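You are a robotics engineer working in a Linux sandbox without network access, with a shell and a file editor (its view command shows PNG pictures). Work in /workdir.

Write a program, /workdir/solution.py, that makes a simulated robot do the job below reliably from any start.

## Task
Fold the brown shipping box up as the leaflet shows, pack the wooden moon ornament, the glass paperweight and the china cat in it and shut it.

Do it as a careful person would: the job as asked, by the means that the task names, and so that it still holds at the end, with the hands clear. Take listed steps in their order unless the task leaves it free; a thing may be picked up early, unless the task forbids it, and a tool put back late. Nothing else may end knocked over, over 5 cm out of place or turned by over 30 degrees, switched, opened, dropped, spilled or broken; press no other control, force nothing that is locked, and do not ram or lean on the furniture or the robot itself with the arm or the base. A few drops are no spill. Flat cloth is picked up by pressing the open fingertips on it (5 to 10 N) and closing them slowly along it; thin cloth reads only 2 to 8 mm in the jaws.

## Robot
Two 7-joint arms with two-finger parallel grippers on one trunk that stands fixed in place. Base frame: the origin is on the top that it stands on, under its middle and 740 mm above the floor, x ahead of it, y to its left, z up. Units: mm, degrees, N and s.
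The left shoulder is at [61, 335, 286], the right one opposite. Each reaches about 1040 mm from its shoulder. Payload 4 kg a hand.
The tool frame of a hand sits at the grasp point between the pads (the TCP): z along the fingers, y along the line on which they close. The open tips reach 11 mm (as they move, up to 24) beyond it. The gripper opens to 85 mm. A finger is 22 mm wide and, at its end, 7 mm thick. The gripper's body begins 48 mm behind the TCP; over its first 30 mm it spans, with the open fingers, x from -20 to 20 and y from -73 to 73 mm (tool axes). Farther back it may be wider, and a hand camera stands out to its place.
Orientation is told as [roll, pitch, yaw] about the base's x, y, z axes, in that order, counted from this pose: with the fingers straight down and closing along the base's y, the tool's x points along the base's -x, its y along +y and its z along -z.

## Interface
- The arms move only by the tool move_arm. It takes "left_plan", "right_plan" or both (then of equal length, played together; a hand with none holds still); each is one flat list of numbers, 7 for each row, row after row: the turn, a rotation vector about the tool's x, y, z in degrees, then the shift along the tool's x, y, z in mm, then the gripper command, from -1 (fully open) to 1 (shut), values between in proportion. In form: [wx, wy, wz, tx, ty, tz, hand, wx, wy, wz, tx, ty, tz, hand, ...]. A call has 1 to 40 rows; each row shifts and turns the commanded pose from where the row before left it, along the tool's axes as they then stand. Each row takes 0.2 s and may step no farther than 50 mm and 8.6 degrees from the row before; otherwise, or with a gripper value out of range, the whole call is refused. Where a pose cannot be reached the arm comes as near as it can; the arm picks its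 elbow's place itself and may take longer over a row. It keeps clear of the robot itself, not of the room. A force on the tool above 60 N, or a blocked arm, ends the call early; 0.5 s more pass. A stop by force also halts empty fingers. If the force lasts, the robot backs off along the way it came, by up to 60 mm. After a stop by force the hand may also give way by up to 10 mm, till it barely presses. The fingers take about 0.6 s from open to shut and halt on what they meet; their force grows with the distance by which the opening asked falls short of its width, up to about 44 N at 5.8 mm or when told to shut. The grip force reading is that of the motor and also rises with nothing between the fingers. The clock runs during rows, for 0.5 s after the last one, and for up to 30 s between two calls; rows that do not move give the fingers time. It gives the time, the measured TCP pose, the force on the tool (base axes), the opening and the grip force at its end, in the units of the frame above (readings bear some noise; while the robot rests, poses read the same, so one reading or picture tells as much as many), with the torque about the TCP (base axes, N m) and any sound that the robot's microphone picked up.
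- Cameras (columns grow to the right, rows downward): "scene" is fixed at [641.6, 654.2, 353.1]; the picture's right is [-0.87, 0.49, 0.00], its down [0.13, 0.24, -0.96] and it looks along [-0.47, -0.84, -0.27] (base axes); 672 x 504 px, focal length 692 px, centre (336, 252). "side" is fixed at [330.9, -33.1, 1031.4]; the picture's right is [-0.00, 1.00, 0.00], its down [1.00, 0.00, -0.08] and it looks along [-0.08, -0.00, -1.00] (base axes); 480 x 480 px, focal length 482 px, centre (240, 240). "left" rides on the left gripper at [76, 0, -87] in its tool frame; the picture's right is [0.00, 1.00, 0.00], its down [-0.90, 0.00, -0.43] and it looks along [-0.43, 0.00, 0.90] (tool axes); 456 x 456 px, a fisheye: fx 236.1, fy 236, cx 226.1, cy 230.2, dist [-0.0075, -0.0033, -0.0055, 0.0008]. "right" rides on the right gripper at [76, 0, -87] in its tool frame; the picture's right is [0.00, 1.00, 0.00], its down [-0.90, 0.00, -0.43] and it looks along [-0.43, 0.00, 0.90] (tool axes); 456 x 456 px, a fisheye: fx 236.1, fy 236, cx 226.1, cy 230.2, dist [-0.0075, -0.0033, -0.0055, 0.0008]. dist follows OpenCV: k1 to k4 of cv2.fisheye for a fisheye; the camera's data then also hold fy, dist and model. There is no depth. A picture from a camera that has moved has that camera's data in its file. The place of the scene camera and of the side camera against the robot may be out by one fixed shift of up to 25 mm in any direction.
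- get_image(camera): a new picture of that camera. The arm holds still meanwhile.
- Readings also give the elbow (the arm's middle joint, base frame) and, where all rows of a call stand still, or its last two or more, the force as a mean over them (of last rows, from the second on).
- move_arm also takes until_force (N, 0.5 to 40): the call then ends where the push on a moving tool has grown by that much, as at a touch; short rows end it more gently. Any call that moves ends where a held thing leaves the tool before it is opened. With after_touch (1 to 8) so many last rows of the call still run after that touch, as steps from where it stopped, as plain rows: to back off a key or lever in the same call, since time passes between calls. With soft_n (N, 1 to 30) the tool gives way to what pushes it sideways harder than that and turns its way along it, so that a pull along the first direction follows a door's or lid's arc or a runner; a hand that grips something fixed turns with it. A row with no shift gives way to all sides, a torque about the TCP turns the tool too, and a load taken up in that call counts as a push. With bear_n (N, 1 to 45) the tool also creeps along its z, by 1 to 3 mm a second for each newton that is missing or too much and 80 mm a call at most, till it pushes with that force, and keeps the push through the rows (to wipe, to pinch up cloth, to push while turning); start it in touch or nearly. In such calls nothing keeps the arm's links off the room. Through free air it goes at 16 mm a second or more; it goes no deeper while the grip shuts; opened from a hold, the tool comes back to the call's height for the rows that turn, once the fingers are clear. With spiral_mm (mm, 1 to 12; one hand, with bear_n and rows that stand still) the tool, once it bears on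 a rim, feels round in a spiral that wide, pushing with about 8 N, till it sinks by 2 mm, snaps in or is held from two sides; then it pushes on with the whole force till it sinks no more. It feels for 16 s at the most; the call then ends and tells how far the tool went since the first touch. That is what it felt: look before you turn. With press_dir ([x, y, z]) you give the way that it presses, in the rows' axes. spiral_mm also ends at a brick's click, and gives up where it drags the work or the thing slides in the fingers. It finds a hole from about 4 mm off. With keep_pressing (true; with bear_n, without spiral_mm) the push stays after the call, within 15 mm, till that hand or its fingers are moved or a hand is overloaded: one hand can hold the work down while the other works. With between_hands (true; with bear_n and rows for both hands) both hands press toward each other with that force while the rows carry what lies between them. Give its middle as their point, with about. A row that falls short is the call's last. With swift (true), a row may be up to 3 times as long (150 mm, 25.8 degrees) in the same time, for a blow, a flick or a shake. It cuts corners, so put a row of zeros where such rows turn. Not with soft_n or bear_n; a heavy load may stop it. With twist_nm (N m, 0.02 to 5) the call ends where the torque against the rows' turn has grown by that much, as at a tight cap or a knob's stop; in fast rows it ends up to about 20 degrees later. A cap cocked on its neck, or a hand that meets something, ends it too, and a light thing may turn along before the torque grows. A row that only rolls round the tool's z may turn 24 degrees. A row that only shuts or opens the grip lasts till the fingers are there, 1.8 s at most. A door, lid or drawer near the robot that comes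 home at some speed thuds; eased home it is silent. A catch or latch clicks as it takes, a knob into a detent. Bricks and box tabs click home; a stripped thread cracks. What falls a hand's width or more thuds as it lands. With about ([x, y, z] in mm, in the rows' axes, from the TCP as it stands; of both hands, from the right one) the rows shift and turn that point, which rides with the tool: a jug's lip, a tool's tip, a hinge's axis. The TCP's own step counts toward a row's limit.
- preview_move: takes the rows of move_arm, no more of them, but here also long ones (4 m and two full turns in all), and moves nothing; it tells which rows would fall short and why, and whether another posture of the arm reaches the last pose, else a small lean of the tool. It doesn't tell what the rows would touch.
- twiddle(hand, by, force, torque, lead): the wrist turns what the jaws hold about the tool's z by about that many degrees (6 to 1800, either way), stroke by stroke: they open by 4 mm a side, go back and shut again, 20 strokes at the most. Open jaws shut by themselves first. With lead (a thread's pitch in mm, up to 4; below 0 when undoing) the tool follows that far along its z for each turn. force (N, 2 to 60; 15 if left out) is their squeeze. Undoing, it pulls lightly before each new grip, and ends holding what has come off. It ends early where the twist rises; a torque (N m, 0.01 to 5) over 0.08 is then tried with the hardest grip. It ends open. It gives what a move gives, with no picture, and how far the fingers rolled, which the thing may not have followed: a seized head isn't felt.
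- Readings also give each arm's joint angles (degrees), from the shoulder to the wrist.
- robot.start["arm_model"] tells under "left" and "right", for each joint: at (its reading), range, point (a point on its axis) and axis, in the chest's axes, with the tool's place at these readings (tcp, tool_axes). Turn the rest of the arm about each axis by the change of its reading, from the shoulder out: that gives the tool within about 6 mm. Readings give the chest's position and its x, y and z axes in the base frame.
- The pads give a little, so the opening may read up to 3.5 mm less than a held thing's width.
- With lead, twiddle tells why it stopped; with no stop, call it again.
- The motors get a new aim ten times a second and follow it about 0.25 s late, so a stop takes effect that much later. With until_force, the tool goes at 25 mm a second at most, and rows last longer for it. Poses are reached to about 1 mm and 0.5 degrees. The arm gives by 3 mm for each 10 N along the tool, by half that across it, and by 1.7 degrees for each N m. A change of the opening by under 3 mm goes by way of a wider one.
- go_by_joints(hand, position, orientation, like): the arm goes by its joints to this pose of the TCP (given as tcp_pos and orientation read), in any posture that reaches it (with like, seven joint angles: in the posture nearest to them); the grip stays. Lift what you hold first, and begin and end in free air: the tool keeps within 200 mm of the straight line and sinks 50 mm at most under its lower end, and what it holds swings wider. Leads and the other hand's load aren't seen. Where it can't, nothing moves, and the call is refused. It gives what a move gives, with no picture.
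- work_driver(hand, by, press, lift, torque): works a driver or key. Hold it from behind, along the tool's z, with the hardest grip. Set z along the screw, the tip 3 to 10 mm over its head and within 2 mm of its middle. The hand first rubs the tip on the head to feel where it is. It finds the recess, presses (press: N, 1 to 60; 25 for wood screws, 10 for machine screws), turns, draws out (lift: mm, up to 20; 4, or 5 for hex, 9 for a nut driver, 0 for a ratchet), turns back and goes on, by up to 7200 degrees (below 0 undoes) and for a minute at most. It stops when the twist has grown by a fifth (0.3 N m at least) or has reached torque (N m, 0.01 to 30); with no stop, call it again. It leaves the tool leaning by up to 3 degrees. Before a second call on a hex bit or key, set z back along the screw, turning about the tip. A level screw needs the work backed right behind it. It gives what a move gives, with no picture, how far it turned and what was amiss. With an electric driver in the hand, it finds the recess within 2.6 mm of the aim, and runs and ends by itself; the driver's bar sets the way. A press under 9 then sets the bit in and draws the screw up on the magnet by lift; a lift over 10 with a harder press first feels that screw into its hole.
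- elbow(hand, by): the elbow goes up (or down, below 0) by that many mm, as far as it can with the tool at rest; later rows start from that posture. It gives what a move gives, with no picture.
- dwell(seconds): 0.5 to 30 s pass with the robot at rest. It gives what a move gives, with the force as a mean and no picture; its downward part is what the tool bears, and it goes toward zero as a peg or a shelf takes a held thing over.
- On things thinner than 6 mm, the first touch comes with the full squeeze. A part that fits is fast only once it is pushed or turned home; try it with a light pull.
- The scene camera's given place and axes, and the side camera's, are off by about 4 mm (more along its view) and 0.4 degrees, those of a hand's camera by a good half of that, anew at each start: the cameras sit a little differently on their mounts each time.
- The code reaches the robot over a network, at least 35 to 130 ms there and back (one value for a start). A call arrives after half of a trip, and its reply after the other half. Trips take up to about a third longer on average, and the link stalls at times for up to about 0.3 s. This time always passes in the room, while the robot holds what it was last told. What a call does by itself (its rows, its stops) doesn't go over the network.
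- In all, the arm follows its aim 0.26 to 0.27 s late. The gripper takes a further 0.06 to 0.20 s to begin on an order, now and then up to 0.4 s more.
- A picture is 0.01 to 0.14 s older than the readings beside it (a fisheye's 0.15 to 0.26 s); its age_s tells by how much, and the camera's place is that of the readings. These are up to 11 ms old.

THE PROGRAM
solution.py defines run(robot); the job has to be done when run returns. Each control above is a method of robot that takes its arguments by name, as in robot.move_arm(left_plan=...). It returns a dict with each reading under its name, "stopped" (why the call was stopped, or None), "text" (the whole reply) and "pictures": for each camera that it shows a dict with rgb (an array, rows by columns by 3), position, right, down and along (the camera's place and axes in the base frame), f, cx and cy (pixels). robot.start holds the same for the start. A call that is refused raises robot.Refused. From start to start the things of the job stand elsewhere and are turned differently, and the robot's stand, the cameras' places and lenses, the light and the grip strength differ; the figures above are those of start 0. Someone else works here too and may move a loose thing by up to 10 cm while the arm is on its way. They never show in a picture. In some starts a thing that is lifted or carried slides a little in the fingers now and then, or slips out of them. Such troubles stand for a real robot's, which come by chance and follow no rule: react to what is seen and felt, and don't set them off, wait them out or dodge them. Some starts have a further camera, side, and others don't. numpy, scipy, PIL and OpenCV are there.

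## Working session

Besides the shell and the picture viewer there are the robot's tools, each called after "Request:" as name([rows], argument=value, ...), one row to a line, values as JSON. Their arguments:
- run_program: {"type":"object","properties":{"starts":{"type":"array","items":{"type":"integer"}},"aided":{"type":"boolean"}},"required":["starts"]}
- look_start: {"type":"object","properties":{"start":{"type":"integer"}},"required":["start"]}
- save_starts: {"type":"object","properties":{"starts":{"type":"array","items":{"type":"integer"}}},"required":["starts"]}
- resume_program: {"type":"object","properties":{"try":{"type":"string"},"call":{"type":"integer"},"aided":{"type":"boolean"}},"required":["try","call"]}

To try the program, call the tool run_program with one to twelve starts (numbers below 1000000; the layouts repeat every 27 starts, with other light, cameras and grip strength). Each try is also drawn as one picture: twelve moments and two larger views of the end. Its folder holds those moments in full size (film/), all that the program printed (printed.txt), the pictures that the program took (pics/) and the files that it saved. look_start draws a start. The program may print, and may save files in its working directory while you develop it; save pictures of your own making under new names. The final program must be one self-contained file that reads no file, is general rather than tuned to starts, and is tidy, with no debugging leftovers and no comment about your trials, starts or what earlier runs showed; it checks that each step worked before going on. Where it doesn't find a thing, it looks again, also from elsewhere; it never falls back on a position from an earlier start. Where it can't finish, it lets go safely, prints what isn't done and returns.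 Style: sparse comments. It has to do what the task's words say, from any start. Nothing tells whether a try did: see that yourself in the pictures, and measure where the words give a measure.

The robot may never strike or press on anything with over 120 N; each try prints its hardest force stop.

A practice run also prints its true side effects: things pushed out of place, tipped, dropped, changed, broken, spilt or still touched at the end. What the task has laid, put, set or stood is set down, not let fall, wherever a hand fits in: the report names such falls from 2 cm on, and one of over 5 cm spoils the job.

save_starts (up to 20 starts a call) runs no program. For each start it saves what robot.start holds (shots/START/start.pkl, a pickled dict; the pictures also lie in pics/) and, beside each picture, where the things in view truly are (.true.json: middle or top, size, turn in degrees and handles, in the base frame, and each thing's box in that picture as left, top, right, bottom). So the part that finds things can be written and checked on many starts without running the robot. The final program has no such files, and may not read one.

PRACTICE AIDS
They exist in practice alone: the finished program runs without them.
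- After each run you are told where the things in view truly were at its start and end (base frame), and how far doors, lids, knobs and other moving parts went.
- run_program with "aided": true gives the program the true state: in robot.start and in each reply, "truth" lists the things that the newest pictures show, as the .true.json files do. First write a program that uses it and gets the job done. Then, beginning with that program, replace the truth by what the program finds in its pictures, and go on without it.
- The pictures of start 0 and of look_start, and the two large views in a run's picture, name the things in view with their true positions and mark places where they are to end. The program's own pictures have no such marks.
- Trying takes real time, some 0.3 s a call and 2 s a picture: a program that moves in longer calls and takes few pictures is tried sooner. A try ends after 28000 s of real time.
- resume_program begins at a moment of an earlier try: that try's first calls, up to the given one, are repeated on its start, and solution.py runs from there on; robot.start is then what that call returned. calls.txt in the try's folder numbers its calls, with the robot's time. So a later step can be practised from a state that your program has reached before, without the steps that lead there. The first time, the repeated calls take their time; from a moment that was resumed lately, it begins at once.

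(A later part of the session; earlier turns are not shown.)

View /workdir/m1.png

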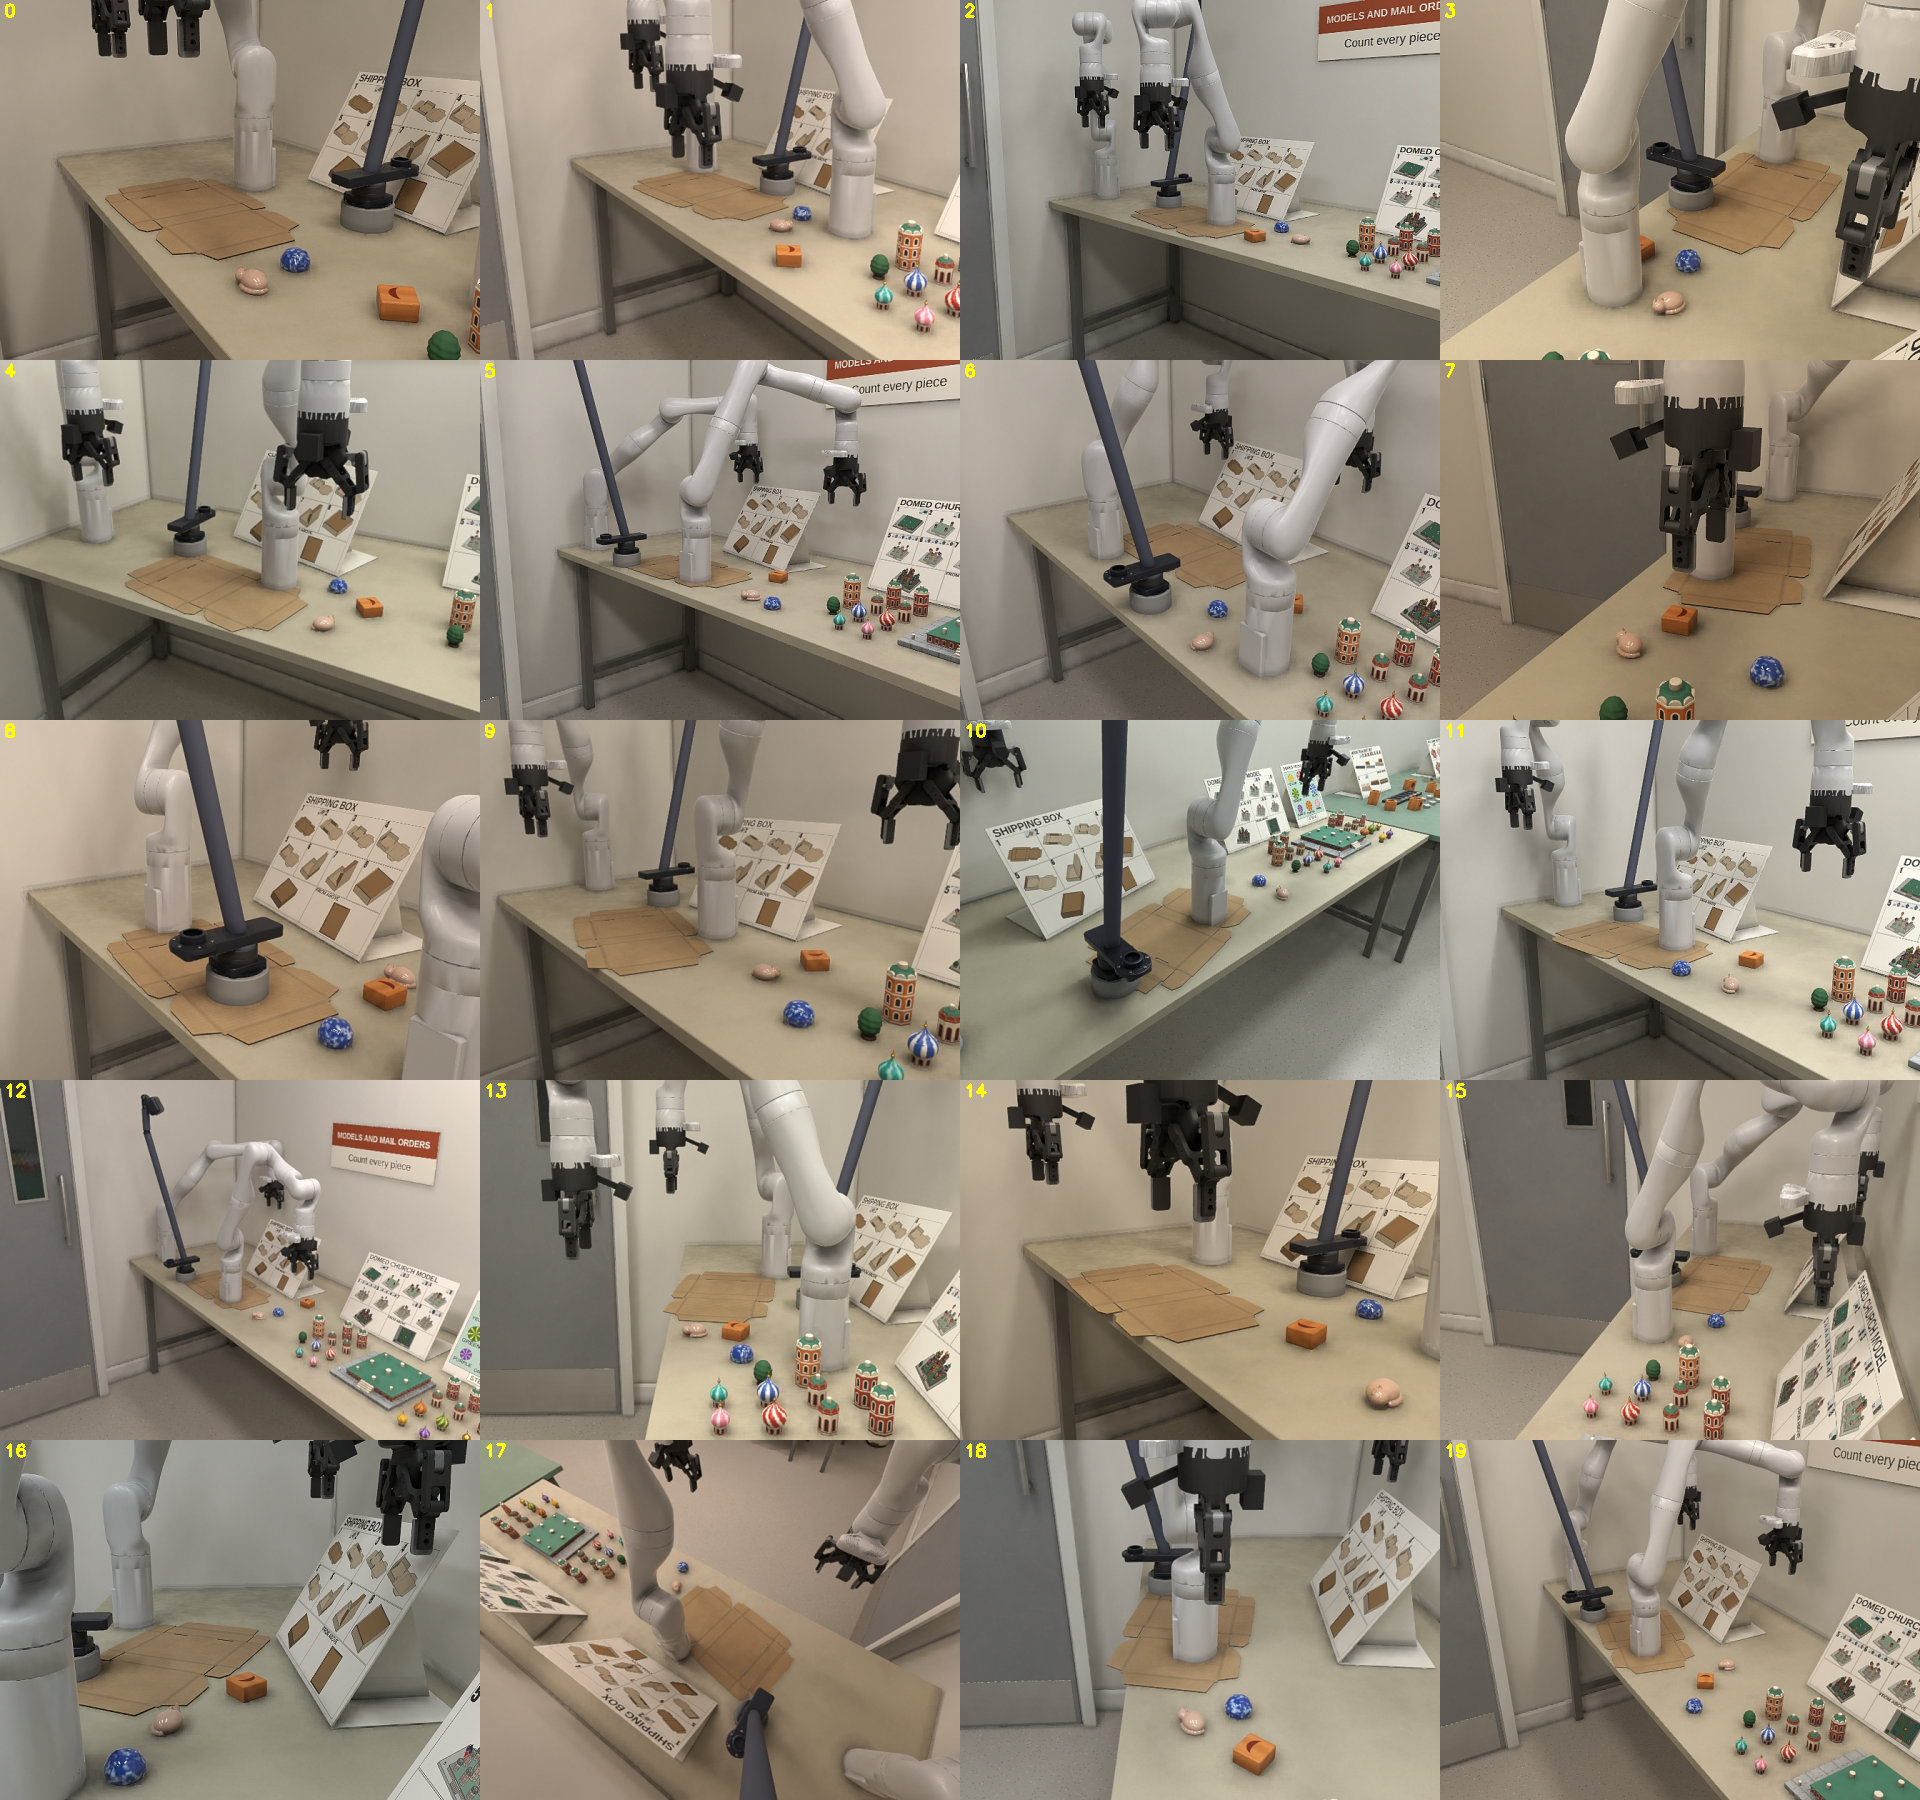

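View /workdir/m2.png

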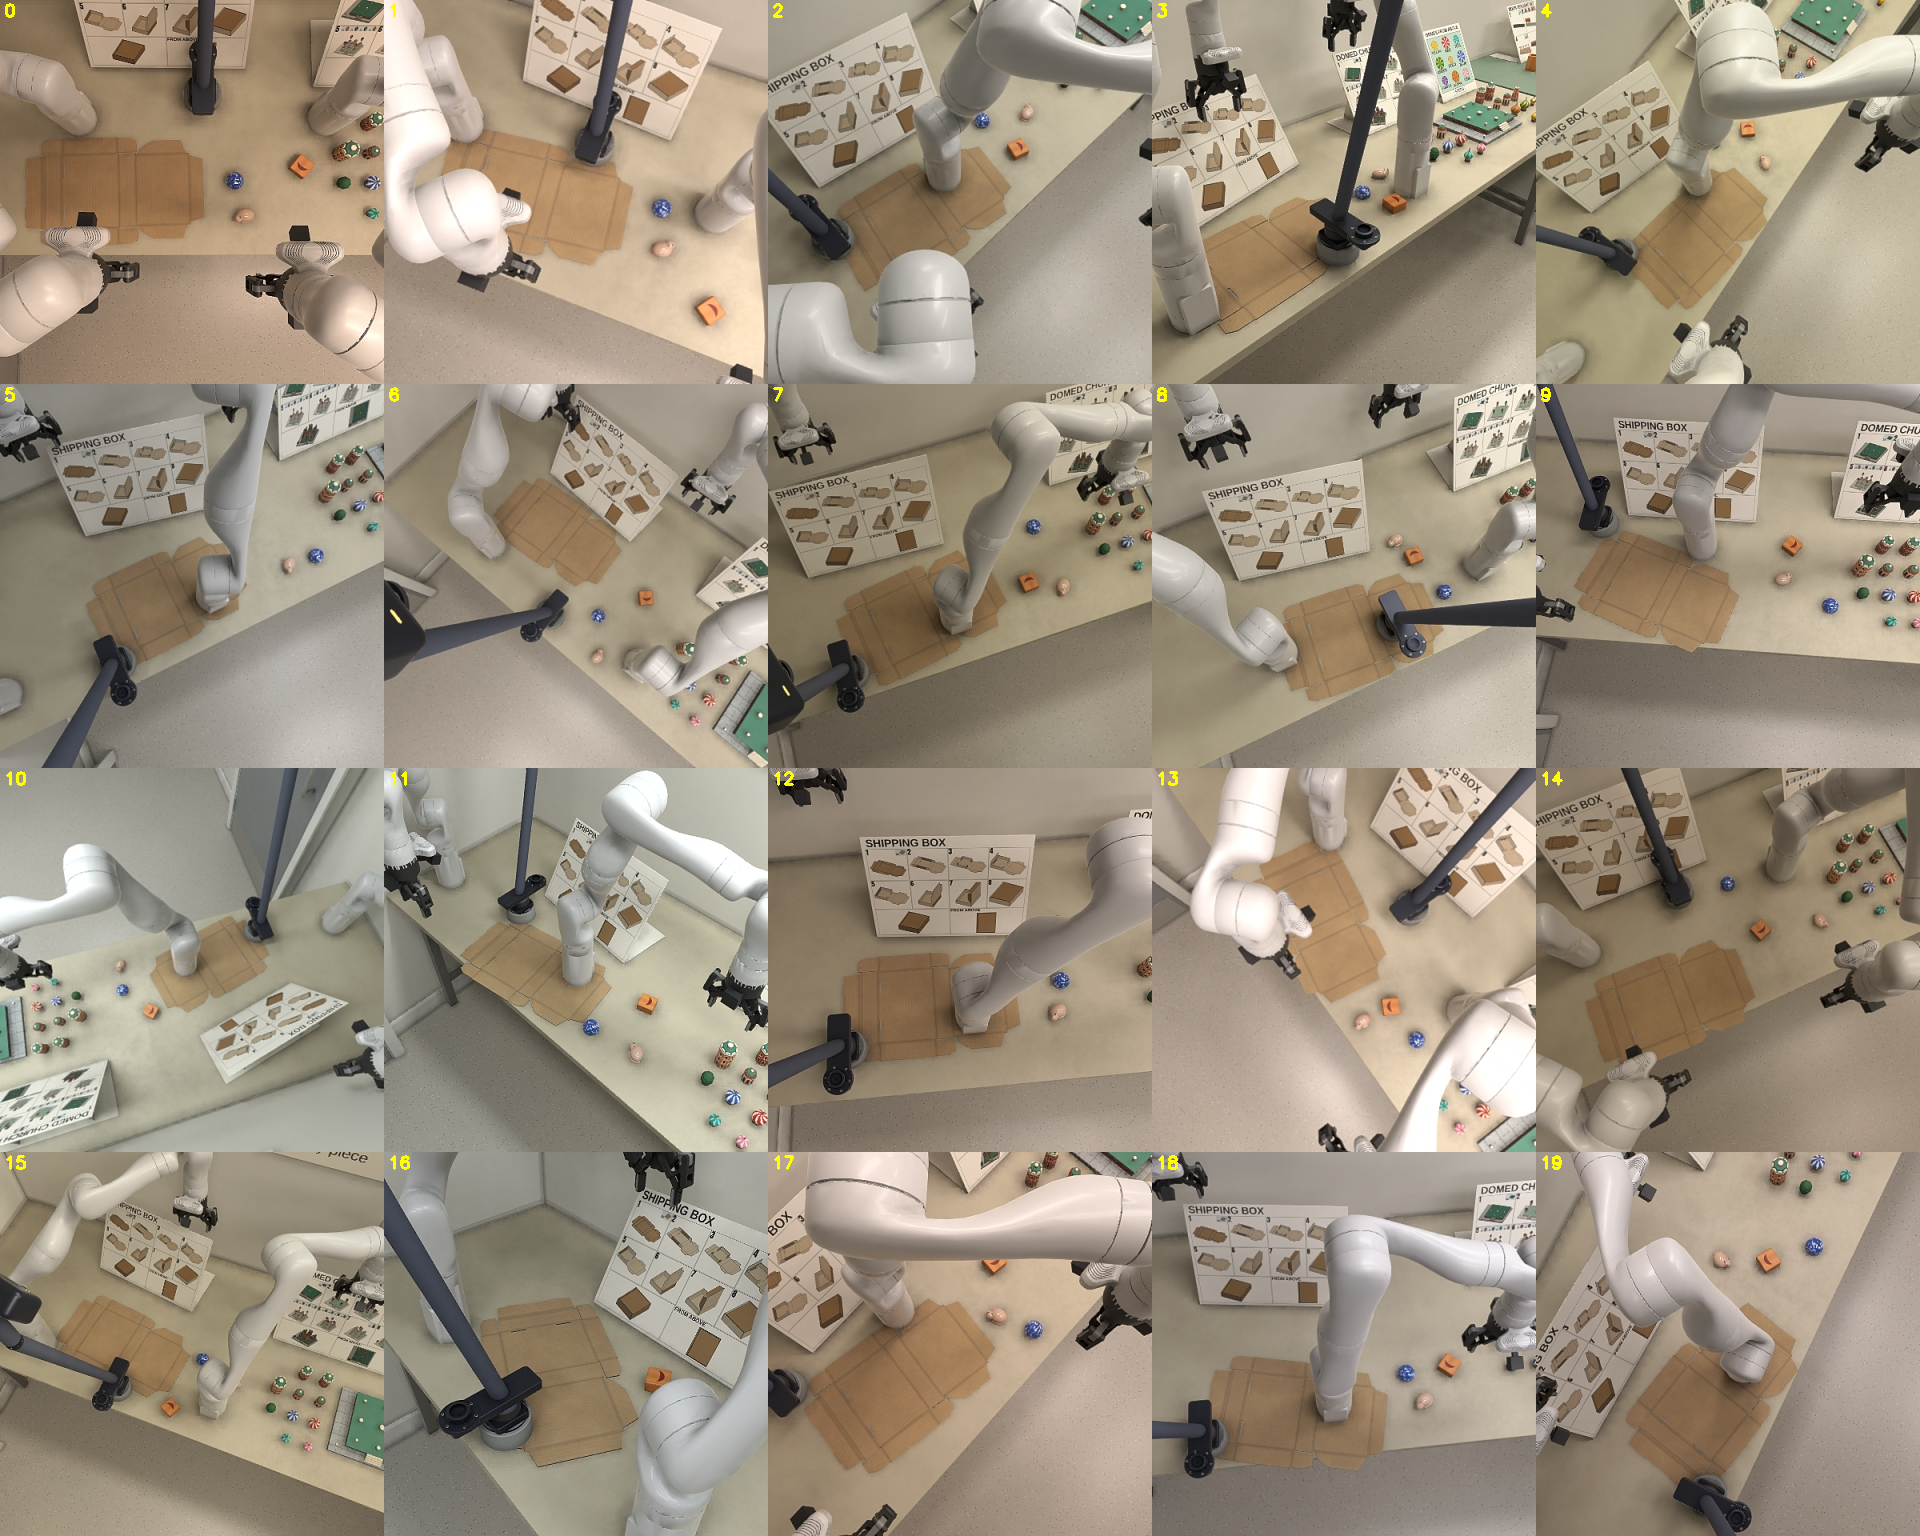

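Request:
save_starts(starts=[20,21,22,23,24,25,26,27,28,29,30,31,32,33,34,35,36,37,38,39])

```text
shots/20: start.pkl, pics/000_scene.true.json, pics/000_right.true.json, pics/000_left.true.json, pics/000_side.true.json
shots/21: start.pkl, pics/000_scene.true.json, pics/000_right.true.json, pics/000_left.true.json, pics/000_side.true.json
shots/22: start.pkl, pics/000_scene.true.json, pics/000_right.true.json, pics/000_left.true.json, pics/000_side.true.json
shots/23: start.pkl, pics/000_scene.true.json, pics/000_right.true.json, pics/000_left.true.json, pics/000_side.true.json
shots/24: start.pkl, pics/000_scene.true.json, pics/000_right.true.json, pics/000_left.true.json, pics/000_side.true.json
shots/25: start.pkl, pics/000_scene.true.json, pics/000_right.true.json, pics/000_left.true.json, pics/000_side.true.json
shots/26: start.pkl, pics/000_scene.true.json, pics/000_right.true.json, pics/000_left.true.json, pics/000_side.true.json
shots/27: start.pkl, pics/000_scene.true.json, pics/000_right.true.json, pics/000_left.true.json, pics/000_side.true.json
shots/28: start.pkl, pics/000_scene.true.json, pics/000_right.true.json, pics/000_left.true.json, pics/000_side.true.json
shots/29: start.pkl, pics/000_scene.true.json, pics/000_right.true.json, pics/000_left.true.json, pics/000_side.true.json
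shots/30: start.pkl, pics/000_scene.true.json, pics/000_right.true.json, pics/000_left.true.json, pics/000_side.true.json
shots/31: start.pkl, pics/000_scene.true.json, pics/000_right.true.json, pics/000_left.true.json, pics/000_side.true.json
shots/32: start.pkl, pics/000_scene.true.json, pics/000_right.true.json, pics/000_left.true.json, pics/000_side.true.json
shots/33: start.pkl, pics/000_scene.true.json, pics/000_right.true.json, pics/000_left.true.json, pics/000_side.true.json
shots/34: start.pkl, pics/000_scene.true.json, pics/000_right.true.json, pics/000_left.true.json, pics/000_side.true.json
shots/35: start.pkl, pics/000_scene.true.json, pics/000_right.true.json, pics/000_left.true.json, pics/000_side.true.json
shots/36: start.pkl, pics/000_scene.true.json, pics/000_right.true.json, pics/000_left.true.json, pics/000_side.true.json
shots/37: start.pkl, pics/000_scene.true.json, pics/000_right.true.json, pics/000_left.true.json, pics/000_side.true.json
shots/38: start.pkl, pics/000_scene.true.json, pics/000_right.true.json, pics/000_left.true.json, pics/000_side.true.json
shots/39: start.pkl, pics/000_scene.true.json, pics/000_right.true.json, pics/000_left.true.json, pics/000_side.true.json
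```

```bash
cd /workdir; python3 - <<'E'
import json,glob,pickle
import numpy as np
for i in range(40):
    T={}
    for f in glob.glob(f'/workdir/shots/{i}/pics/*.true.json'):
        for t in json.load(open(f))['things']: T[t['name']]=t
    d=pickle.load(open(f'/workdir/shots/{i}/start.pkl','rb'))
    b=T['brown shipping box']
    c=np.array(b['centre'][:2]); a=np.radians(b['yaw']); R=np.array([[np.cos(a),-np.sin(a)],[np.sin(a),np.cos(a)]])
    loc=lambda p:np.round((np.array(p[:2])-c)@R).astype(int).tolist()
    print(i,b['centre'],b['yaw'],'L',loc([60,330]),'R',loc([60,-330]),'post',loc([0,0]), [loc(T[n]['centre']) for n in ('wooden moon ornament','glass paperweight','china cat') if n in T], list(d['pictures']))
E
python3 - <<'E'
import cv2
im=cv2.imread('/workdir/shots/16/pics/000_scene.png')
cv2.imwrite('/workdir/m1.png',cv2.resize(im[80:430,380:672],None,fx=4,fy=4,interpolation=cv2.INTER_CUBIC))
E
```

```text
0 [255.0, -298.0, 2.0] 2.0 L [-173, 634] R [-196, -25] post [-244, 307] [[-44, 562], [-14, 385], [80, 407]] ['scene', 'right', 'left', 'side']
1 [178.0, -163.0, 2.0] 7.0 L [-57, 504] R [-137, -151] post [-157, 183] [[168, 526], [-42, 377], [55, 397]] ['scene', 'right', 'left', 'side']
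2 [85.0, 160.0, 2.0] -9.0 L [-51, 164] R [52, -488] post [-59, -171] [[-1, 385], [-140, 358], [-86, 485]] ['scene', 'right', 'left', 'side']
3 [109.0, 180.0, 2.0] -179.0 L [46, -151] R [58, 509] post [112, 178] [[88, 407], [-11, 386], [-44, 497]] ['scene', 'right', 'left', 'side']
4 [154.0, 132.0, 2.0] -10.0 L [-127, 179] R [-12, -471] post [-129, -157] [[-140, 429], [-193, 315], [-15, 383]] ['scene', 'right', 'left', 'side']
5 [116.0, -145.0, 2.0] -179.0 L [48, -476] R [59, 184] post [113, -147] [[-122, 372], [93, 539], [81, 450]] ['scene', 'right', 'left', 'side']
6 [250.0, 250.0, 2.0] -177.0 L [186, -90] R [220, 569] post [263, 237] [[20, 470], [169, 372], [280, 447]] ['scene', 'right', 'left', 'side']
7 [95.0, -178.0, 2.0] -172.0 L [-36, -508] R [56, 146] post [69, -189] [[59, 384], [-95, 487], [115, 471]] ['scene', 'right', 'left', 'side']
8 [30.0, 165.0, 2.0] 175.0 L [-16, -167] R [-73, 491] post [16, 167] [[-165, 308], [-28, 351], [-237, 275]] ['scene', 'right', 'left', 'side']
9 [189.0, 147.0, 2.0] -19.0 L [-182, 131] R [33, -493] post [-131, -201] [[-293, 392], [-153, 561], [-178, 402]] ['scene', 'right', 'left', 'side']
10 [60.0, -170.0, 2.0] -166.0 L [-121, -485] R [39, 155] post [17, -179] [[-57, 362], [74, 420], [171, 382]] ['scene', 'right', 'left', 'side']
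11 [145.0, 152.0, 2.0] 9.0 L [-56, 189] R [-159, -463] post [-167, -127] [[-76, 425], [83, 333], [83, 477]] ['scene', 'right', 'left', 'side']
12 [106.0, -154.0, 2.0] 179.0 L [54, -483] R [43, 177] post [109, -152] [[-196, 428], [-36, 426], [50, 405]] ['scene', 'right', 'left', 'side']
13 [225.0, -194.0, 2.0] -10.0 L [-253, 487] R [-139, -163] post [-255, 152] [[-73, 384], [-98, 501], [17, 387]] ['scene', 'right', 'left', 'side']
14 [300.0, -214.0, 2.0] -3.0 L [-268, 531] R [-234, -128] post [-311, 198] [[-102, 392], [-282, 355], [-64, 575]] ['scene', 'right', 'left', 'side']
15 [164.0, 118.0, 2.0] 173.0 L [129, -198] R [49, 457] post [148, 137] [[127, 335], [-84, 349], [-48, 485]] ['scene', 'right', 'left', 'side']
16 [197.0, 133.0, 2.0] 154.0 L [209, -117] R [-80, 476] post [119, 206] [[-200, 170], [-156, 428], [-143, 313]] ['scene', 'right', 'left', 'side']
17 [184.0, 147.0, 2.0] -10.0 L [-154, 159] R [-39, -491] post [-156, -177] [[-104, 439], [99, 408], [16, 355]] ['scene', 'right', 'left', 'side']
18 [62.0, -164.0, 2.0] 167.0 L [113, -481] R [-35, 162] post [97, -146] [[-180, 458], [-145, 344], [-73, 397]] ['scene', 'right', 'left', 'side']
19 [107.0, -170.0, 2.0] 167.0 L [158, -477] R [10, 166] post [142, -142] [[-109, 418], [-39, 524], [-207, 344]] ['scene', 'right', 'left', 'side']
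20 [57.0, 163.0, 2.0] -176.0 L [-15, -166] R [31, 492] post [68, 159] [[-9, 401], [-141, 388], [82, 359]] ['scene', 'right', 'left', 'side']
21 [199.0, 119.0, 2.0] -34.0 L [-233, 97] R [136, -450] post [-98, -210] [[-324, 310], [-188, 369], [-190, 488]] ['scene', 'right', 'left', 'side']
22 [187.0, 166.0, 2.0] -171.0 L [100, -182] R [203, 470] post [211, 135] [[157, 378], [-7, 382], [-61, 489]] ['scene', 'right', 'left', 'side']
23 [10.0, 166.0, 2.0] -173.0 L [-70, -157] R [11, 498] post [30, 164] [[-153, 441], [-188, 332], [-24, 352]] ['scene', 'right', 'left', 'side']
24 [100.0, -160.0, 2.0] -176.0 L [6, -492] R [52, 167] post [89, -167] [[-3, 394], [121, 414], [-166, 379]] ['scene', 'right', 'left', 'side']
25 [128.0, 129.0, 2.0] 0.0 L [-68, 201] R [-68, -459] post [-128, -129] [[118, 486], [111, 364], [20, 452]] ['scene', 'right', 'left', 'side']
26 [218.0, -179.0, 2.0] 1.0 L [-149, 512] R [-161, -148] post [-215, 183] [[-127, 380], [-44, 400], [40, 458]] ['scene', 'right', 'left', 'side']
27 [255.0, -298.0, 2.0] 2.0 L [-173, 634] R [-196, -25] post [-244, 307] [[-44, 562], [-14, 385], [80, 407]] ['scene', 'right', 'left', 'side']
28 [178.0, -163.0, 2.0] 7.0 L [-57, 504] R [-137, -151] post [-157, 183] [[168, 526], [-42, 378], [55, 397]] ['scene', 'right', 'left', 'side']
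29 [85.0, 160.0, 2.0] -9.0 L [-51, 164] R [52, -488] post [-59, -171] [[-1, 385], [-140, 358], [-86, 485]] ['scene', 'right', 'left', 'side']
30 [109.0, 180.0, 2.0] -179.0 L [46, -151] R [58, 509] post [112, 178] [[88, 407], [-11, 386], [-44, 497]] ['scene', 'right', 'left', 'side']
31 [154.0, 132.0, 2.0] -10.0 L [-127, 179] R [-12, -471] post [-129, -157] [[-140, 429], [-193, 315], [-15, 383]] ['scene', 'right', 'left', 'side']
32 [116.0, -145.0, 2.0] -179.0 L [48, -476] R [59, 184] post [113, -147] [[-122, 372], [93, 539], [81, 450]] ['scene', 'right', 'left', 'side']
33 [250.0, 250.0, 2.0] -177.0 L [186, -90] R [220, 569] post [263, 237] [[20, 470], [169, 372], [280, 447]] ['scene', 'right', 'left', 'side']
34 [95.0, -178.0, 2.0] -172.0 L [-36, -508] R [56, 146] post [69, -189] [[59, 384], [-95, 487], [115, 471]] ['scene', 'right', 'left', 'side']
35 [30.0, 165.0, 2.0] 175.0 L [-16, -167] R [-73, 491] post [16, 167] [[-165, 308], [-28, 351], [-237, 275]] ['scene', 'right', 'left', 'side']
36 [189.0, 147.0, 2.0] -19.0 L [-182, 131] R [33, -493] post [-131, -201] [[-293, 392], [-153, 561], [-178, 402]] ['scene', 'right', 'left', 'side']
37 [60.0, -170.0, 2.0] -166.0 L [-121, -485] R [39, 155] post [17, -179] [[-57, 362], [74, 420], [171, 382]] ['scene', 'right', 'left', 'side']
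38 [145.0, 152.0, 2.0] 9.0 L [-56, 189] R [-159, -463] post [-167, -127] [[-76, 425], [83, 333], [83, 477]] ['scene', 'right', 'left', 'side']
39 [106.0, -154.0, 2.0] 179.0 L [54, -483] R [43, 177] post [109, -152] [[-197, 428], [-36, 426], [50, 405]] ['scene', 'right', 'left', 'side']
```

View /workdir/m1.png

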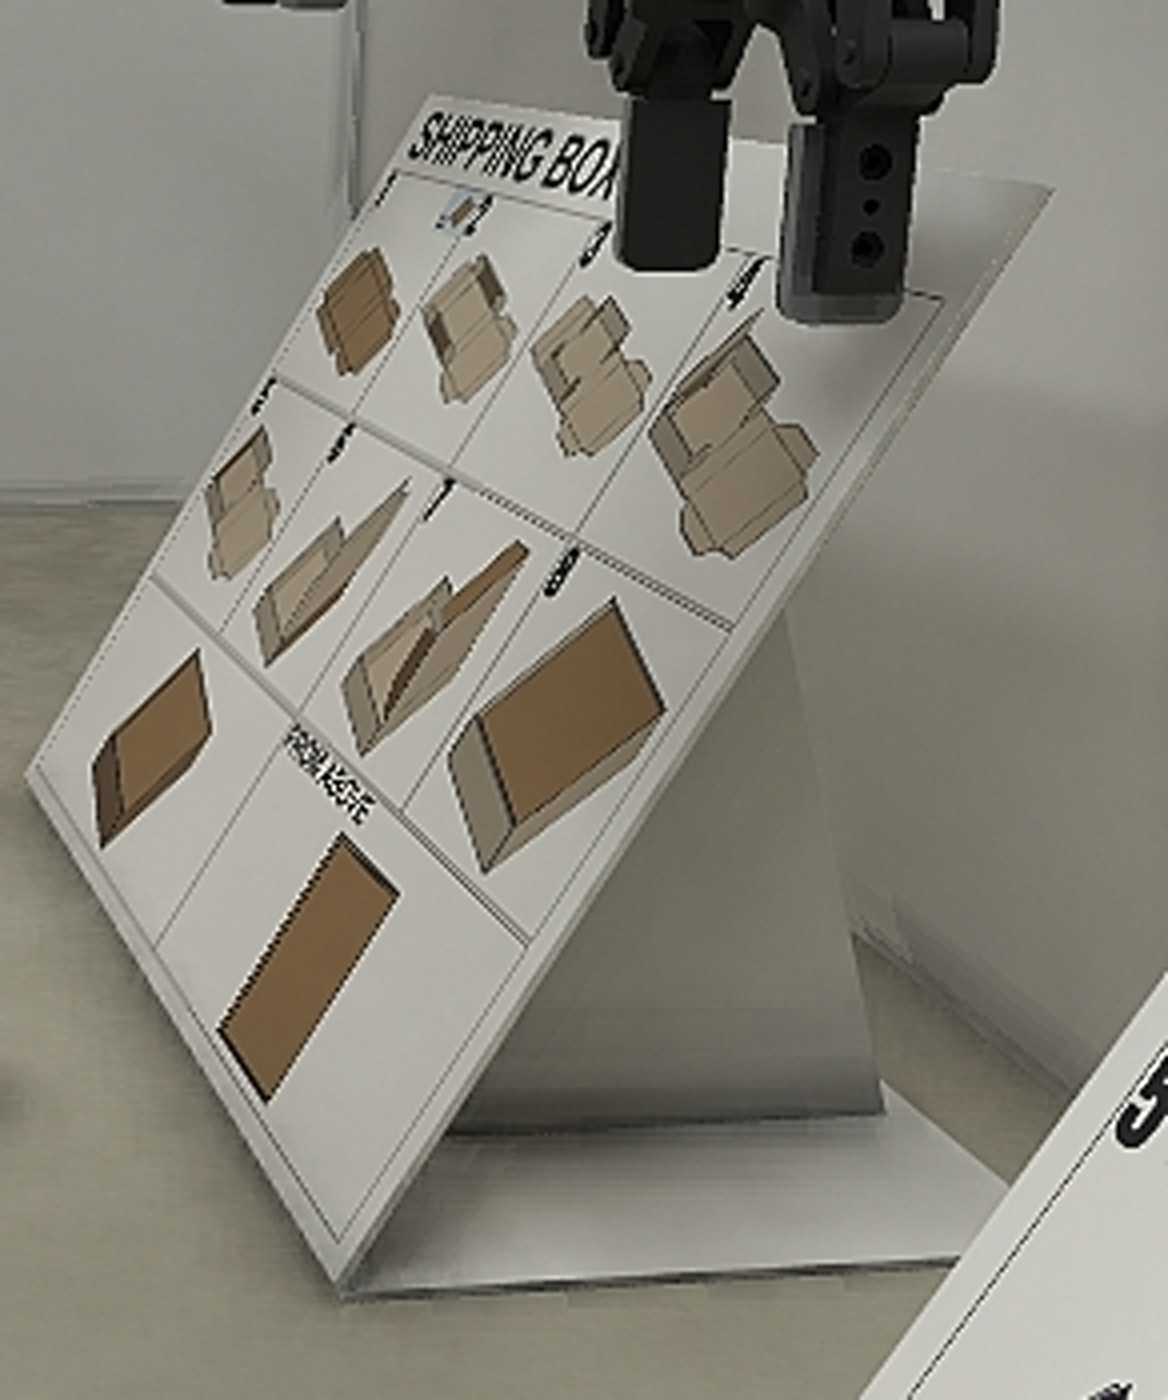

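Request:
look_start(start=16)

```text
time_s: 0.0
left_tcp_pos: [452.8, 80.5, 310.2]
left_orientation: [0.0, 0.0, 0.0]
left_contact_force: [-0.4, 0.3, -0.4]
left_ft_torque: [0.0, 0.01, -0.01]
left_finger_gap: 85.4
left_gripper_force: 0.0
left_joint angles: [19.0, 23.3, -20.5, 78.1, 8.1, 80.1, 140.7]
left_elbow: [215.4, 280.0, 671.6]
right_tcp_pos: [476.7, -260.6, 257.9]
right_orientation: [0.0, 0.0, 0.0]
right_contact_force: [0.9, -0.1, 0.6]
right_ft_torque: [0.01, -0.03, 0.0]
right_finger_gap: 85.1
right_gripper_force: 0.1
right_joint angles: [-26.8, 27.2, -53.8, 92.7, 22.8, 71.9, 148.7]
right_elbow: [223.6, -420.1, 663.0]
chest position: [0.0, -0.1, 285.6]
chest axes: [[1.0, 0.0, 0.0], [0.0, 1.0, 0.0], [0.0, 0.0, 1.0]]
pictures: runs/003_start16/pics/000_scene.png, runs/003_start16/pics/000_right.png, runs/003_start16/pics/000_left.png, runs/003_start16/pics/000_side.png
```

```bash
cd /workdir; python3 - <<'E'
import json,glob,pickle
import numpy as np
from collections import defaultdict
D=defaultdict(lambda: defaultdict(list))
for i in range(27):
    T={}
    for f in glob.glob(f'/workdir/shots/{i}/pics/*.true.json'):
        for t in json.load(open(f))['things']: T[t['name']]=t
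    b=T['brown shipping box']
    c=np.array(b['centre'][:2]+[0]); a=np.radians(b['yaw'])
    R=np.array([[np.cos(a),-np.sin(a),0],[np.sin(a),np.cos(a),0],[0,0,1]])
    for n,t in T.items():
        if n.startswith('brown') and 'pivot' in t:
            for k in ('centre','pivot'): D[n][k].append((np.array(t[k])-c)@R)
            D[n]['axis'].append(np.array(t['axis'])@R)
            D[n]['so'].append(t['shut_open'])
            if 'handles' in t: D[n]['handle'].append((np.array(t['handles'][0])-c)@R)
for n,d in sorted(D.items()):
    print(n[19:],len(d['centre']),{k:np.round(np.mean(v,0),1).tolist() for k,v in d.items()})
E
cat shots/2/pics/000_left.json; ls runs runs/*
```

```text
back wall 12 {'centre': [-0.1, 99.2, 2.0], 'pivot': [-0.1, 76.5, 2.0], 'axis': [1.0, 0.0, 0.0], 'so': [90.0, 0.0]}
front wall 12 {'centre': [0.3, -99.3, 2.0], 'pivot': [0.3, -76.7, 2.0], 'axis': [-1.0, -0.0, 0.0], 'so': [90.0, 0.0]}
inner wall 8 {'centre': [0.5, -150.5, 2.0], 'pivot': [0.6, -128.2, 2.0], 'axis': [-1.0, -0.0, 0.0], 'so': [90.0, 0.0], 'handle': [0.5, -164.7, 2.0]}
left back ear 12 {'centre': [-121.5, 98.6, 2.0], 'pivot': [-122.4, 73.0, 2.0], 'axis': [1.0, -0.0, 0.0], 'so': [90.0, 0.0], 'handle': [-112.4, 117.6, 2.0]}
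left front ear 7 {'centre': [-121.2, -102.3, 2.0], 'pivot': [-122.1, -73.7, 2.0], 'axis': [-1.0, -0.0, 0.0], 'so': [90.0, 0.0], 'handle': [-112.1, -124.5, 2.0]}
left lid wing 14 {'centre': [-111.9, 196.0, 2.0], 'pivot': [-94.9, 193.1, 2.0], 'axis': [-0.0, 1.0, 0.0], 'so': [90.0, 0.0], 'handle': [-123.9, 205.9, 2.0]}
left side 10 {'centre': [-121.8, -0.1, 2.0], 'pivot': [-99.1, -0.1, 2.0], 'axis': [0.0, 1.0, 0.0], 'so': [90.0, 0.0]}
lid 11 {'centre': [-0.0, 193.3, 2.0], 'pivot': [0.0, 121.5, 2.0], 'axis': [1.0, -0.0, 0.0], 'so': [90.0, 0.0]}
lid flap 15 {'centre': [-0.4, 282.7, 2.0], 'pivot': [-0.4, 264.6, 2.0], 'axis': [1.0, -0.0, 0.0], 'so': [90.0, 0.0], 'handle': [-0.2, 293.5, 2.0]}
right back ear 11 {'centre': [121.4, 98.9, 2.0], 'pivot': [122.0, 73.4, 2.0], 'axis': [1.0, 0.0, 0.0], 'so': [90.0, 0.0], 'handle': [117.0, 117.8, 2.0]}
right front ear 11 {'centre': [121.6, -101.8, 2.0], 'pivot': [122.6, -73.2, 2.0], 'axis': [-1.0, -0.0, 0.0], 'so': [90.0, 0.0], 'handle': [117.3, -124.0, 2.0]}
right lid wing 9 {'centre': [111.5, 196.3, 2.0], 'pivot': [94.4, 193.6, 2.0], 'axis': [0.0, -1.0, 0.0], 'so': [90.0, 0.0], 'handle': [123.1, 206.5, 2.0]}
right side 12 {'centre': [121.7, 0.2, 2.0], 'pivot': [99.0, 0.2, 2.0], 'axis': [0.0, -1.0, 0.0], 'so': [90.0, 0.0]}
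wall top 11 {'centre': [0.2, -125.2, 2.0], 'pivot': [0.2, -121.5, 2.0], 'axis': [-1.0, -0.0, 0.0], 'so': [90.0, 0.0]}
{"position": [408.9, 500.7, 388.5], "right": [-0.0003, 1.0, -0.0003], "down": [0.9024, 0.0005, 0.4308], "along": [0.4308, -0.0002, -0.9024], "f": 236.1, "cx": 226.1, "cy": 230.2, "fy": 236.0, "dist": [-0.0075, -0.0033, -0.0055, 0.0008], "model": "fisheye", "age_s": 0.212}runs:
003_start16

runs/003_start16:
pics
```

```bash
mkdir -p /workdir/dev && cd /workdir/dev && cat > lib0.py <<'E'
import numpy as np, cv2, time
from scipy.spatial.transform import Rotation as Rot, Slerp
np.set_printoptions(precision=1, suppress=True, linewidth=200)
R0 = np.diag([-1., 1., -1.])
def rpy(o): return Rot.from_euler('xyz', o, degrees=True).as_matrix() @ R0
def to_rpy(R): return Rot.from_matrix(R @ R0.T).as_euler('xyz', degrees=True)
def rv(axis, deg):
    a = np.array(axis, float); return Rot.from_rotvec(a / np.linalg.norm(a) * np.radians(deg)).as_matrix()
def unit(v):
    v = np.array(v, float); return v / np.linalg.norm(v)
def axes(z, y=None, x=None):
    z = unit(z)
    if y is not None:
        y = np.array(y, float); y = unit(y - z * (y @ z)); return np.c_[np.cross(y, z), y, z]
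    x = np.array(x, float); x = unit(x - z * (x @ z)); return np.c_[x, np.cross(z, x), z]
HANDS = ('left', 'right')
class Bot:
    def __init__(s, robot):
        s.r = robot; s.last = robot.start; s.truth = {}
        s.take(robot.start)
        s.cmd = {h: s.pose(h) for h in HANDS}
        s.g = {h: 1 - 2 * min(85, s.last[h + '_finger_gap']) / 85 for h in HANDS}
    def take(s, r):
        if 'left_tcp_pos' in r: s.last = r
        t = r.get('truth')
        if t:
            t = t['things'] if isinstance(t, dict) else t
            for x in t: s.truth[x['name']] = x
        return r
    def pose(s, h): return np.array(s.last[h + '_tcp_pos'], float), rpy(s.last[h + '_orientation'])
    def force(s, h): return np.array(s.last[h + '_contact_force'], float)
    def q(s, h): return np.array(s.last[h + '_joint angles'], float)
    def gap(s, h): return s.last[h + '_finger_gap']
    def pic(s, c): return s.take(s.r.get_image(camera=c))['pictures'][c]
    def rows(s, h, poses):
        p, R = s.cmd[h]; out = []
        for (p2, R2, g) in poses:
            out += list(np.degrees(Rot.from_matrix(R.T @ R2).as_rotvec())) + list(R.T @ (p2 - p)) + [g]
            p, R = p2, R2
        return [float(x) for x in out]
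    def line(s, a, b, g, step=40, turn=8, n=None):
        w = Rot.from_matrix(a[1].T @ b[1]).as_rotvec()
        n = n or max(1, int(np.ceil(max(np.linalg.norm(b[0] - a[0]) / step, np.degrees(np.linalg.norm(w)) / turn))))
        return [(a[0] + (b[0] - a[0]) * k / n, a[1] @ Rot.from_rotvec(w * k / n).as_matrix(), g) for k in range(1, n + 1)]
    def play(s, paths, **kw):
        n = max(len(p) for p in paths.values())
        paths = {h: p + [p[-1]] * (n - len(p)) for h, p in paths.items()}
        for i in range(0, n, 40):
            a = {h + '_plan': s.rows(h, p[i:i + 40]) for h, p in paths.items()}
            r = s.take(s.r.move_arm(**a, **kw))
            for h, p in paths.items():
                e = p[i:i + 40][-1]; s.cmd[h] = (e[0], e[1]); s.g[h] = e[2]
            if r['stopped']:
                print('STOP', r['stopped'])
                for h in paths: s.cmd[h] = s.pose(h)
                break
        return r
    def go(s, h, p, R=None, g=None, step=40, turn=8, **kw):
        R = s.cmd[h][1] if R is None else R
        return s.play({h: s.line(s.cmd[h], (np.array(p, float), R), s.g[h] if g is None else g, step, turn)}, **kw)
    def show(s, h, tag=''):
        p, R = s.pose(h); c, C = s.cmd[h]
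        print(tag, h, 't', s.last['time_s'], p, to_rpy(R), 'err', p - c, np.degrees(Rot.from_matrix(R @ C.T).as_rotvec()), 'F', s.force(h), 'gap', s.gap(h), 'q', s.q(h))
E
cat > e1.py <<'E'
def run(robot):
    b=Bot(robot)
    print(type(robot.start.get('truth')), list(robot.start))
    r=b.go('right',[330,0,330],rpy([0,0,0])); b.show('right'); print(r['text']); print(list(r), list(r['pictures']))
    b.go('right',[330,-100,330],rpy([0,0,0]))
    b.go('left',[400,170,330],rpy([0,0,0])); b.show('left')
    r=robot.get_image(camera='left'); print(r['text'], list(r))
    b.go('left',[380,170,250],rpy([0,-20,0])); b.show('left')
    b.pic('left')
    b.go('left',[400,160,230],rpy([0,-40,0])); b.show('left')
    b.pic('left')
    b.go('left',[400,250,250],rpy([0,0,0])); b.show('left')
    b.go('right',[250,200,150],rpy([0,25,0])); b.show('right')
    b.pic('right')
    b.pic('scene'); b.pic('side')
    print(robot.preview_move(right_plan=[0,0,0,200,-400,0,0])['text'])
E
cat lib0.py e1.py > ../solution.py
```

```text
(no output)
```

Request:
run_program(starts=[6], aided=true)

```text
start 6: the program ran to its end; ended at 13 s after 14 calls; force stops 0; side effects: none; picture: runs/004_start6/film.png
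truly, at the start (base frame, mm): brown shipping box middle [250.0, 250.0, 2.0], turned -177.0 degrees; wooden moon ornament middle [255.0, -220.0, 14.0], turned -137.0 degrees; brown shipping box inside top [251.0, 248.0, 3.0], turned -177.0 degrees; glass paperweight middle [101.0, -130.0, 16.0], turned -104.0 degrees; china cat middle [-6.0, -211.0, 14.0], turned 166.0 degrees; leaflet middle [503.0, 151.0, 133.0], turned -94.0 degrees; brown shipping box left front ear middle [366.0, 358.0, 2.0], turned to -0.0 degrees (shut 90.0, open 0.0); brown shipping box left side middle [372.0, 257.0, 2.0], turned to 0.0 degrees (shut 90.0, open 0.0); brown shipping box left back ear middle [377.0, 158.0, 2.0], turned to 0.0 degrees (shut 90.0, open 0.0); brown shipping box front wall middle [245.0, 349.0, 2.0], turned to -0.0 degrees (shut 90.0, open 0.0); brown shipping box wall top middle [244.0, 375.0, 2.0], turned to -0.0 degrees (shut 90.0, open 0.0); brown shipping box inner wall middle [242.0, 400.0, 2.0], turned to 0.0 degrees (shut 90.0, open 0.0); brown shipping box left lid wing middle [373.0, 60.0, 2.0], turned to 0.0 degrees (shut 90.0, open 0.0); brown shipping box lid flap middle [266.0, -32.0, 2.0], turned to 0.0 degrees (shut 90.0, open 0.0); brown shipping box back wall middle [256.0, 151.0, 2.0], turned to -0.0 degrees (shut 90.0, open 0.0); brown shipping box lid middle [261.0, 57.0, 2.0], turned to 0.0 degrees (shut 90.0, open 0.0)
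truly, at the end (base frame, mm): brown shipping box middle [250.0, 250.0, 2.0], turned -177.0 degrees; wooden moon ornament middle [255.0, -220.0, 14.0], turned -137.0 degrees; brown shipping box inside top [251.0, 248.0, 3.0], turned -177.0 degrees; glass paperweight middle [101.0, -130.0, 16.0], turned -104.0 degrees; china cat middle [-6.0, -211.0, 14.0], turned 166.0 degrees; brown shipping box back wall middle [256.0, 151.0, 2.0], turned to -0.0 degrees (shut 90.0, open 0.0); brown shipping box lid middle [261.0, 57.0, 2.0], turned to 0.0 degrees (shut 90.0, open 0.0); brown shipping box left back ear middle [377.0, 158.0, 2.0], turned to 0.0 degrees (shut 90.0, open 0.0); brown shipping box right back ear middle [135.0, 145.0, 2.0], turned to 0.0 degrees (shut 90.0, open 0.0); leaflet middle [503.0, 151.0, 133.0], turned -94.0 degrees; brown shipping box left side middle [372.0, 257.0, 2.0], turned to 0.0 degrees (shut 90.0, open 0.0); brown shipping box right side middle [129.0, 243.0, 2.0], turned to 0.0 degrees (shut 90.0, open 0.0); brown shipping box left lid wing middle [373.0, 60.0, 2.0], turned to 0.0 degrees (shut 90.0, open 0.0); brown shipping box right lid wing middle [150.0, 48.0, 2.0], turned to 0.0 degrees (shut 90.0, open 0.0); brown shipping box front wall middle [245.0, 349.0, 2.0], turned to -0.0 degrees (shut 90.0, open 0.0); brown shipping box lid flap middle [266.0, -32.0, 2.0], turned to 0.0 degrees (shut 90.0, open 0.0)
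truly, parts that move: brown shipping box left front ear turns from 90 (shut) to 0 (open) degrees: -0 at the start, -0 to -0 on the way, -0 at the end; brown shipping box left side turns from 90 (shut) to 0 (open) degrees: 0 at the start, 0 to 0 on the way, 0 at the end; brown shipping box left back ear turns from 90 (shut) to 0 (open) degrees: 0 at the start, 0 to 0 on the way, 0 at the end; brown shipping box front wall turns from 90 (shut) to 0 (open) degrees: -0 at the start, -0 to -0 on the way, -0 at the end; brown shipping box wall top turns from 90 (shut) to 0 (open) degrees: -0 at the start, -0 to -0 on the way, -0 at the end; brown shipping box inner wall turns from 90 (shut) to 0 (open) degrees: 0 at the start, 0 to 0 on the way, 0 at the end; brown shipping box left lid wing turns from 90 (shut) to 0 (open) degrees: 0 at the start, 0 to 0 on the way, 0 at the end; brown shipping box lid flap turns from 90 (shut) to 0 (open) degrees: 0 at the start, 0 to 0 on the way, 0 at the end
est position', 'chest axes', 'truth', 'pictures', 'arm_model']
 right t 2.1 [328.7   0.5 331.2] [-0.1 -0.2  0. ] err [-1.3  0.5  1.2] [-0.1 -0.2 -0. ] F [-0.2  0.   0. ] gap 85.4 q [ 18.3  22.3 -48.5  82.   16.8  83.1 113.4]
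time_s: 2.1
left_tcp_pos: [484.4, 351.3, 234.4]
left_orientation: [0.0, 0.0, 0.0]
left_contact_force: [0.3, 0.2, -0.1]
left_ft_torque: [-0.04, -0.01, -0.01]
left_finger_gap: 84.9
left_gripper_force: 0.0
left_joint angles: [40.6, 30.2, 66.4, 97.8, -29.1, 71.5, -147.4]
left_elbow: [229.4, 199.5, 648.4]
right_tcp_pos: [328.7, 0.5, 331.2]
right_orientation: [-0.1, -0.2, 0.0]
right_contact_force: [-0.2, 0.0, 0.0]
right_ft_torque: [-0.01, 0.02, -0.01]
right_finger_gap: 85.4
right_gripper_force: 0.0
right_joint angles: [18.3, 22.3, -48.5, 82.0, 16.8, 83.1, 113.4]
right_elbow: [211.8, -288.4, 678.8]
right joints allow a turn about the tool's z of: [310.0, -100.0]
chest position: [-0.2, -0.1, 285.7]
chest axes: [[1.0, 0.0, 0.0], [0.0, 1.0, 0.0], [0.0, 0.0, 1.0]]
['stopped', 'text', 'time_s', 'left_tcp_pos', 'left_orientation', 'left_contact_force', 'left_ft_torque', 'left_finger_gap', 'left_gripper_force', 'left_joint angles', 'left_elbow', 'right_tcp_pos', 'right_orientation', 'right_contact_force', 'right_ft_torque', 'right_finger_gap', 'right_gripper_force', 'right_joint angles', 'right_elbow', "right joints allow a turn about the tool's z of", 'chest position', 'chest axes', 'truth', 'pictures'] []
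 left t 5.2 [400.2 169.4 330.9] [ 0.2 -0.3  0.1] err [ 0.2 -0.6  0.9] [ 0.2 -0.3  0.1] F [ 1.4  0.2 -0.1] gap 84.9 q [  85.4   31.4   96.8   93.7  -31.    90.  -167.8]
taken ['stopped', 'text', 'taken', 'truth', 'pictures']
 left t 6.6 [378.7 167.9 251.4] [  0.  -20.   -0.1] err [-1.3 -2.1  1.4] [-0.  -0.  -0.1] F [ 0.1 -0.8 -0.6] gap 84.9 q [ 107.4   43.3  117.3  123.1  -46.8   64.2 -153.3]
 left t 8.4 [399.6 159.3 231.2] [ -0.  -40.    0.2] err [-0.4 -0.7  1.2] [-0.   0.   0.2] F [0.  0.1 0.3] gap 84.9 q [ 121.7   40.8  111.6  138.6  -63.    28.6 -148.9]
 left t 10.2 [399.9 248.6 248.8] [-0.  -0.1 -0.1] err [-0.1 -1.4 -1.2] [-0.  -0.1 -0.1] F [-0.2  0.2  0.1] gap 84.9 q [  75.7   29.9   91.5  109.3  -31.2   74.  -154.4]
 right t 12.6 [259.3 163.9 173.7] [-0.1 21.7 -0.1] err [  9.3 -36.1  23.7] [-0.1 -3.3 -0.1] F [ 0.4 -0.1 -0.2] gap 85.4 q [ 37.5  52.4 -44.7  67.2  13.7  78.5 105.2]
right hand would fall short: row 1 (row 1: the arm would meet the robot's body; short by 43.0 mm and 0.0 degrees; no clear posture reaches the last pose from here)
```

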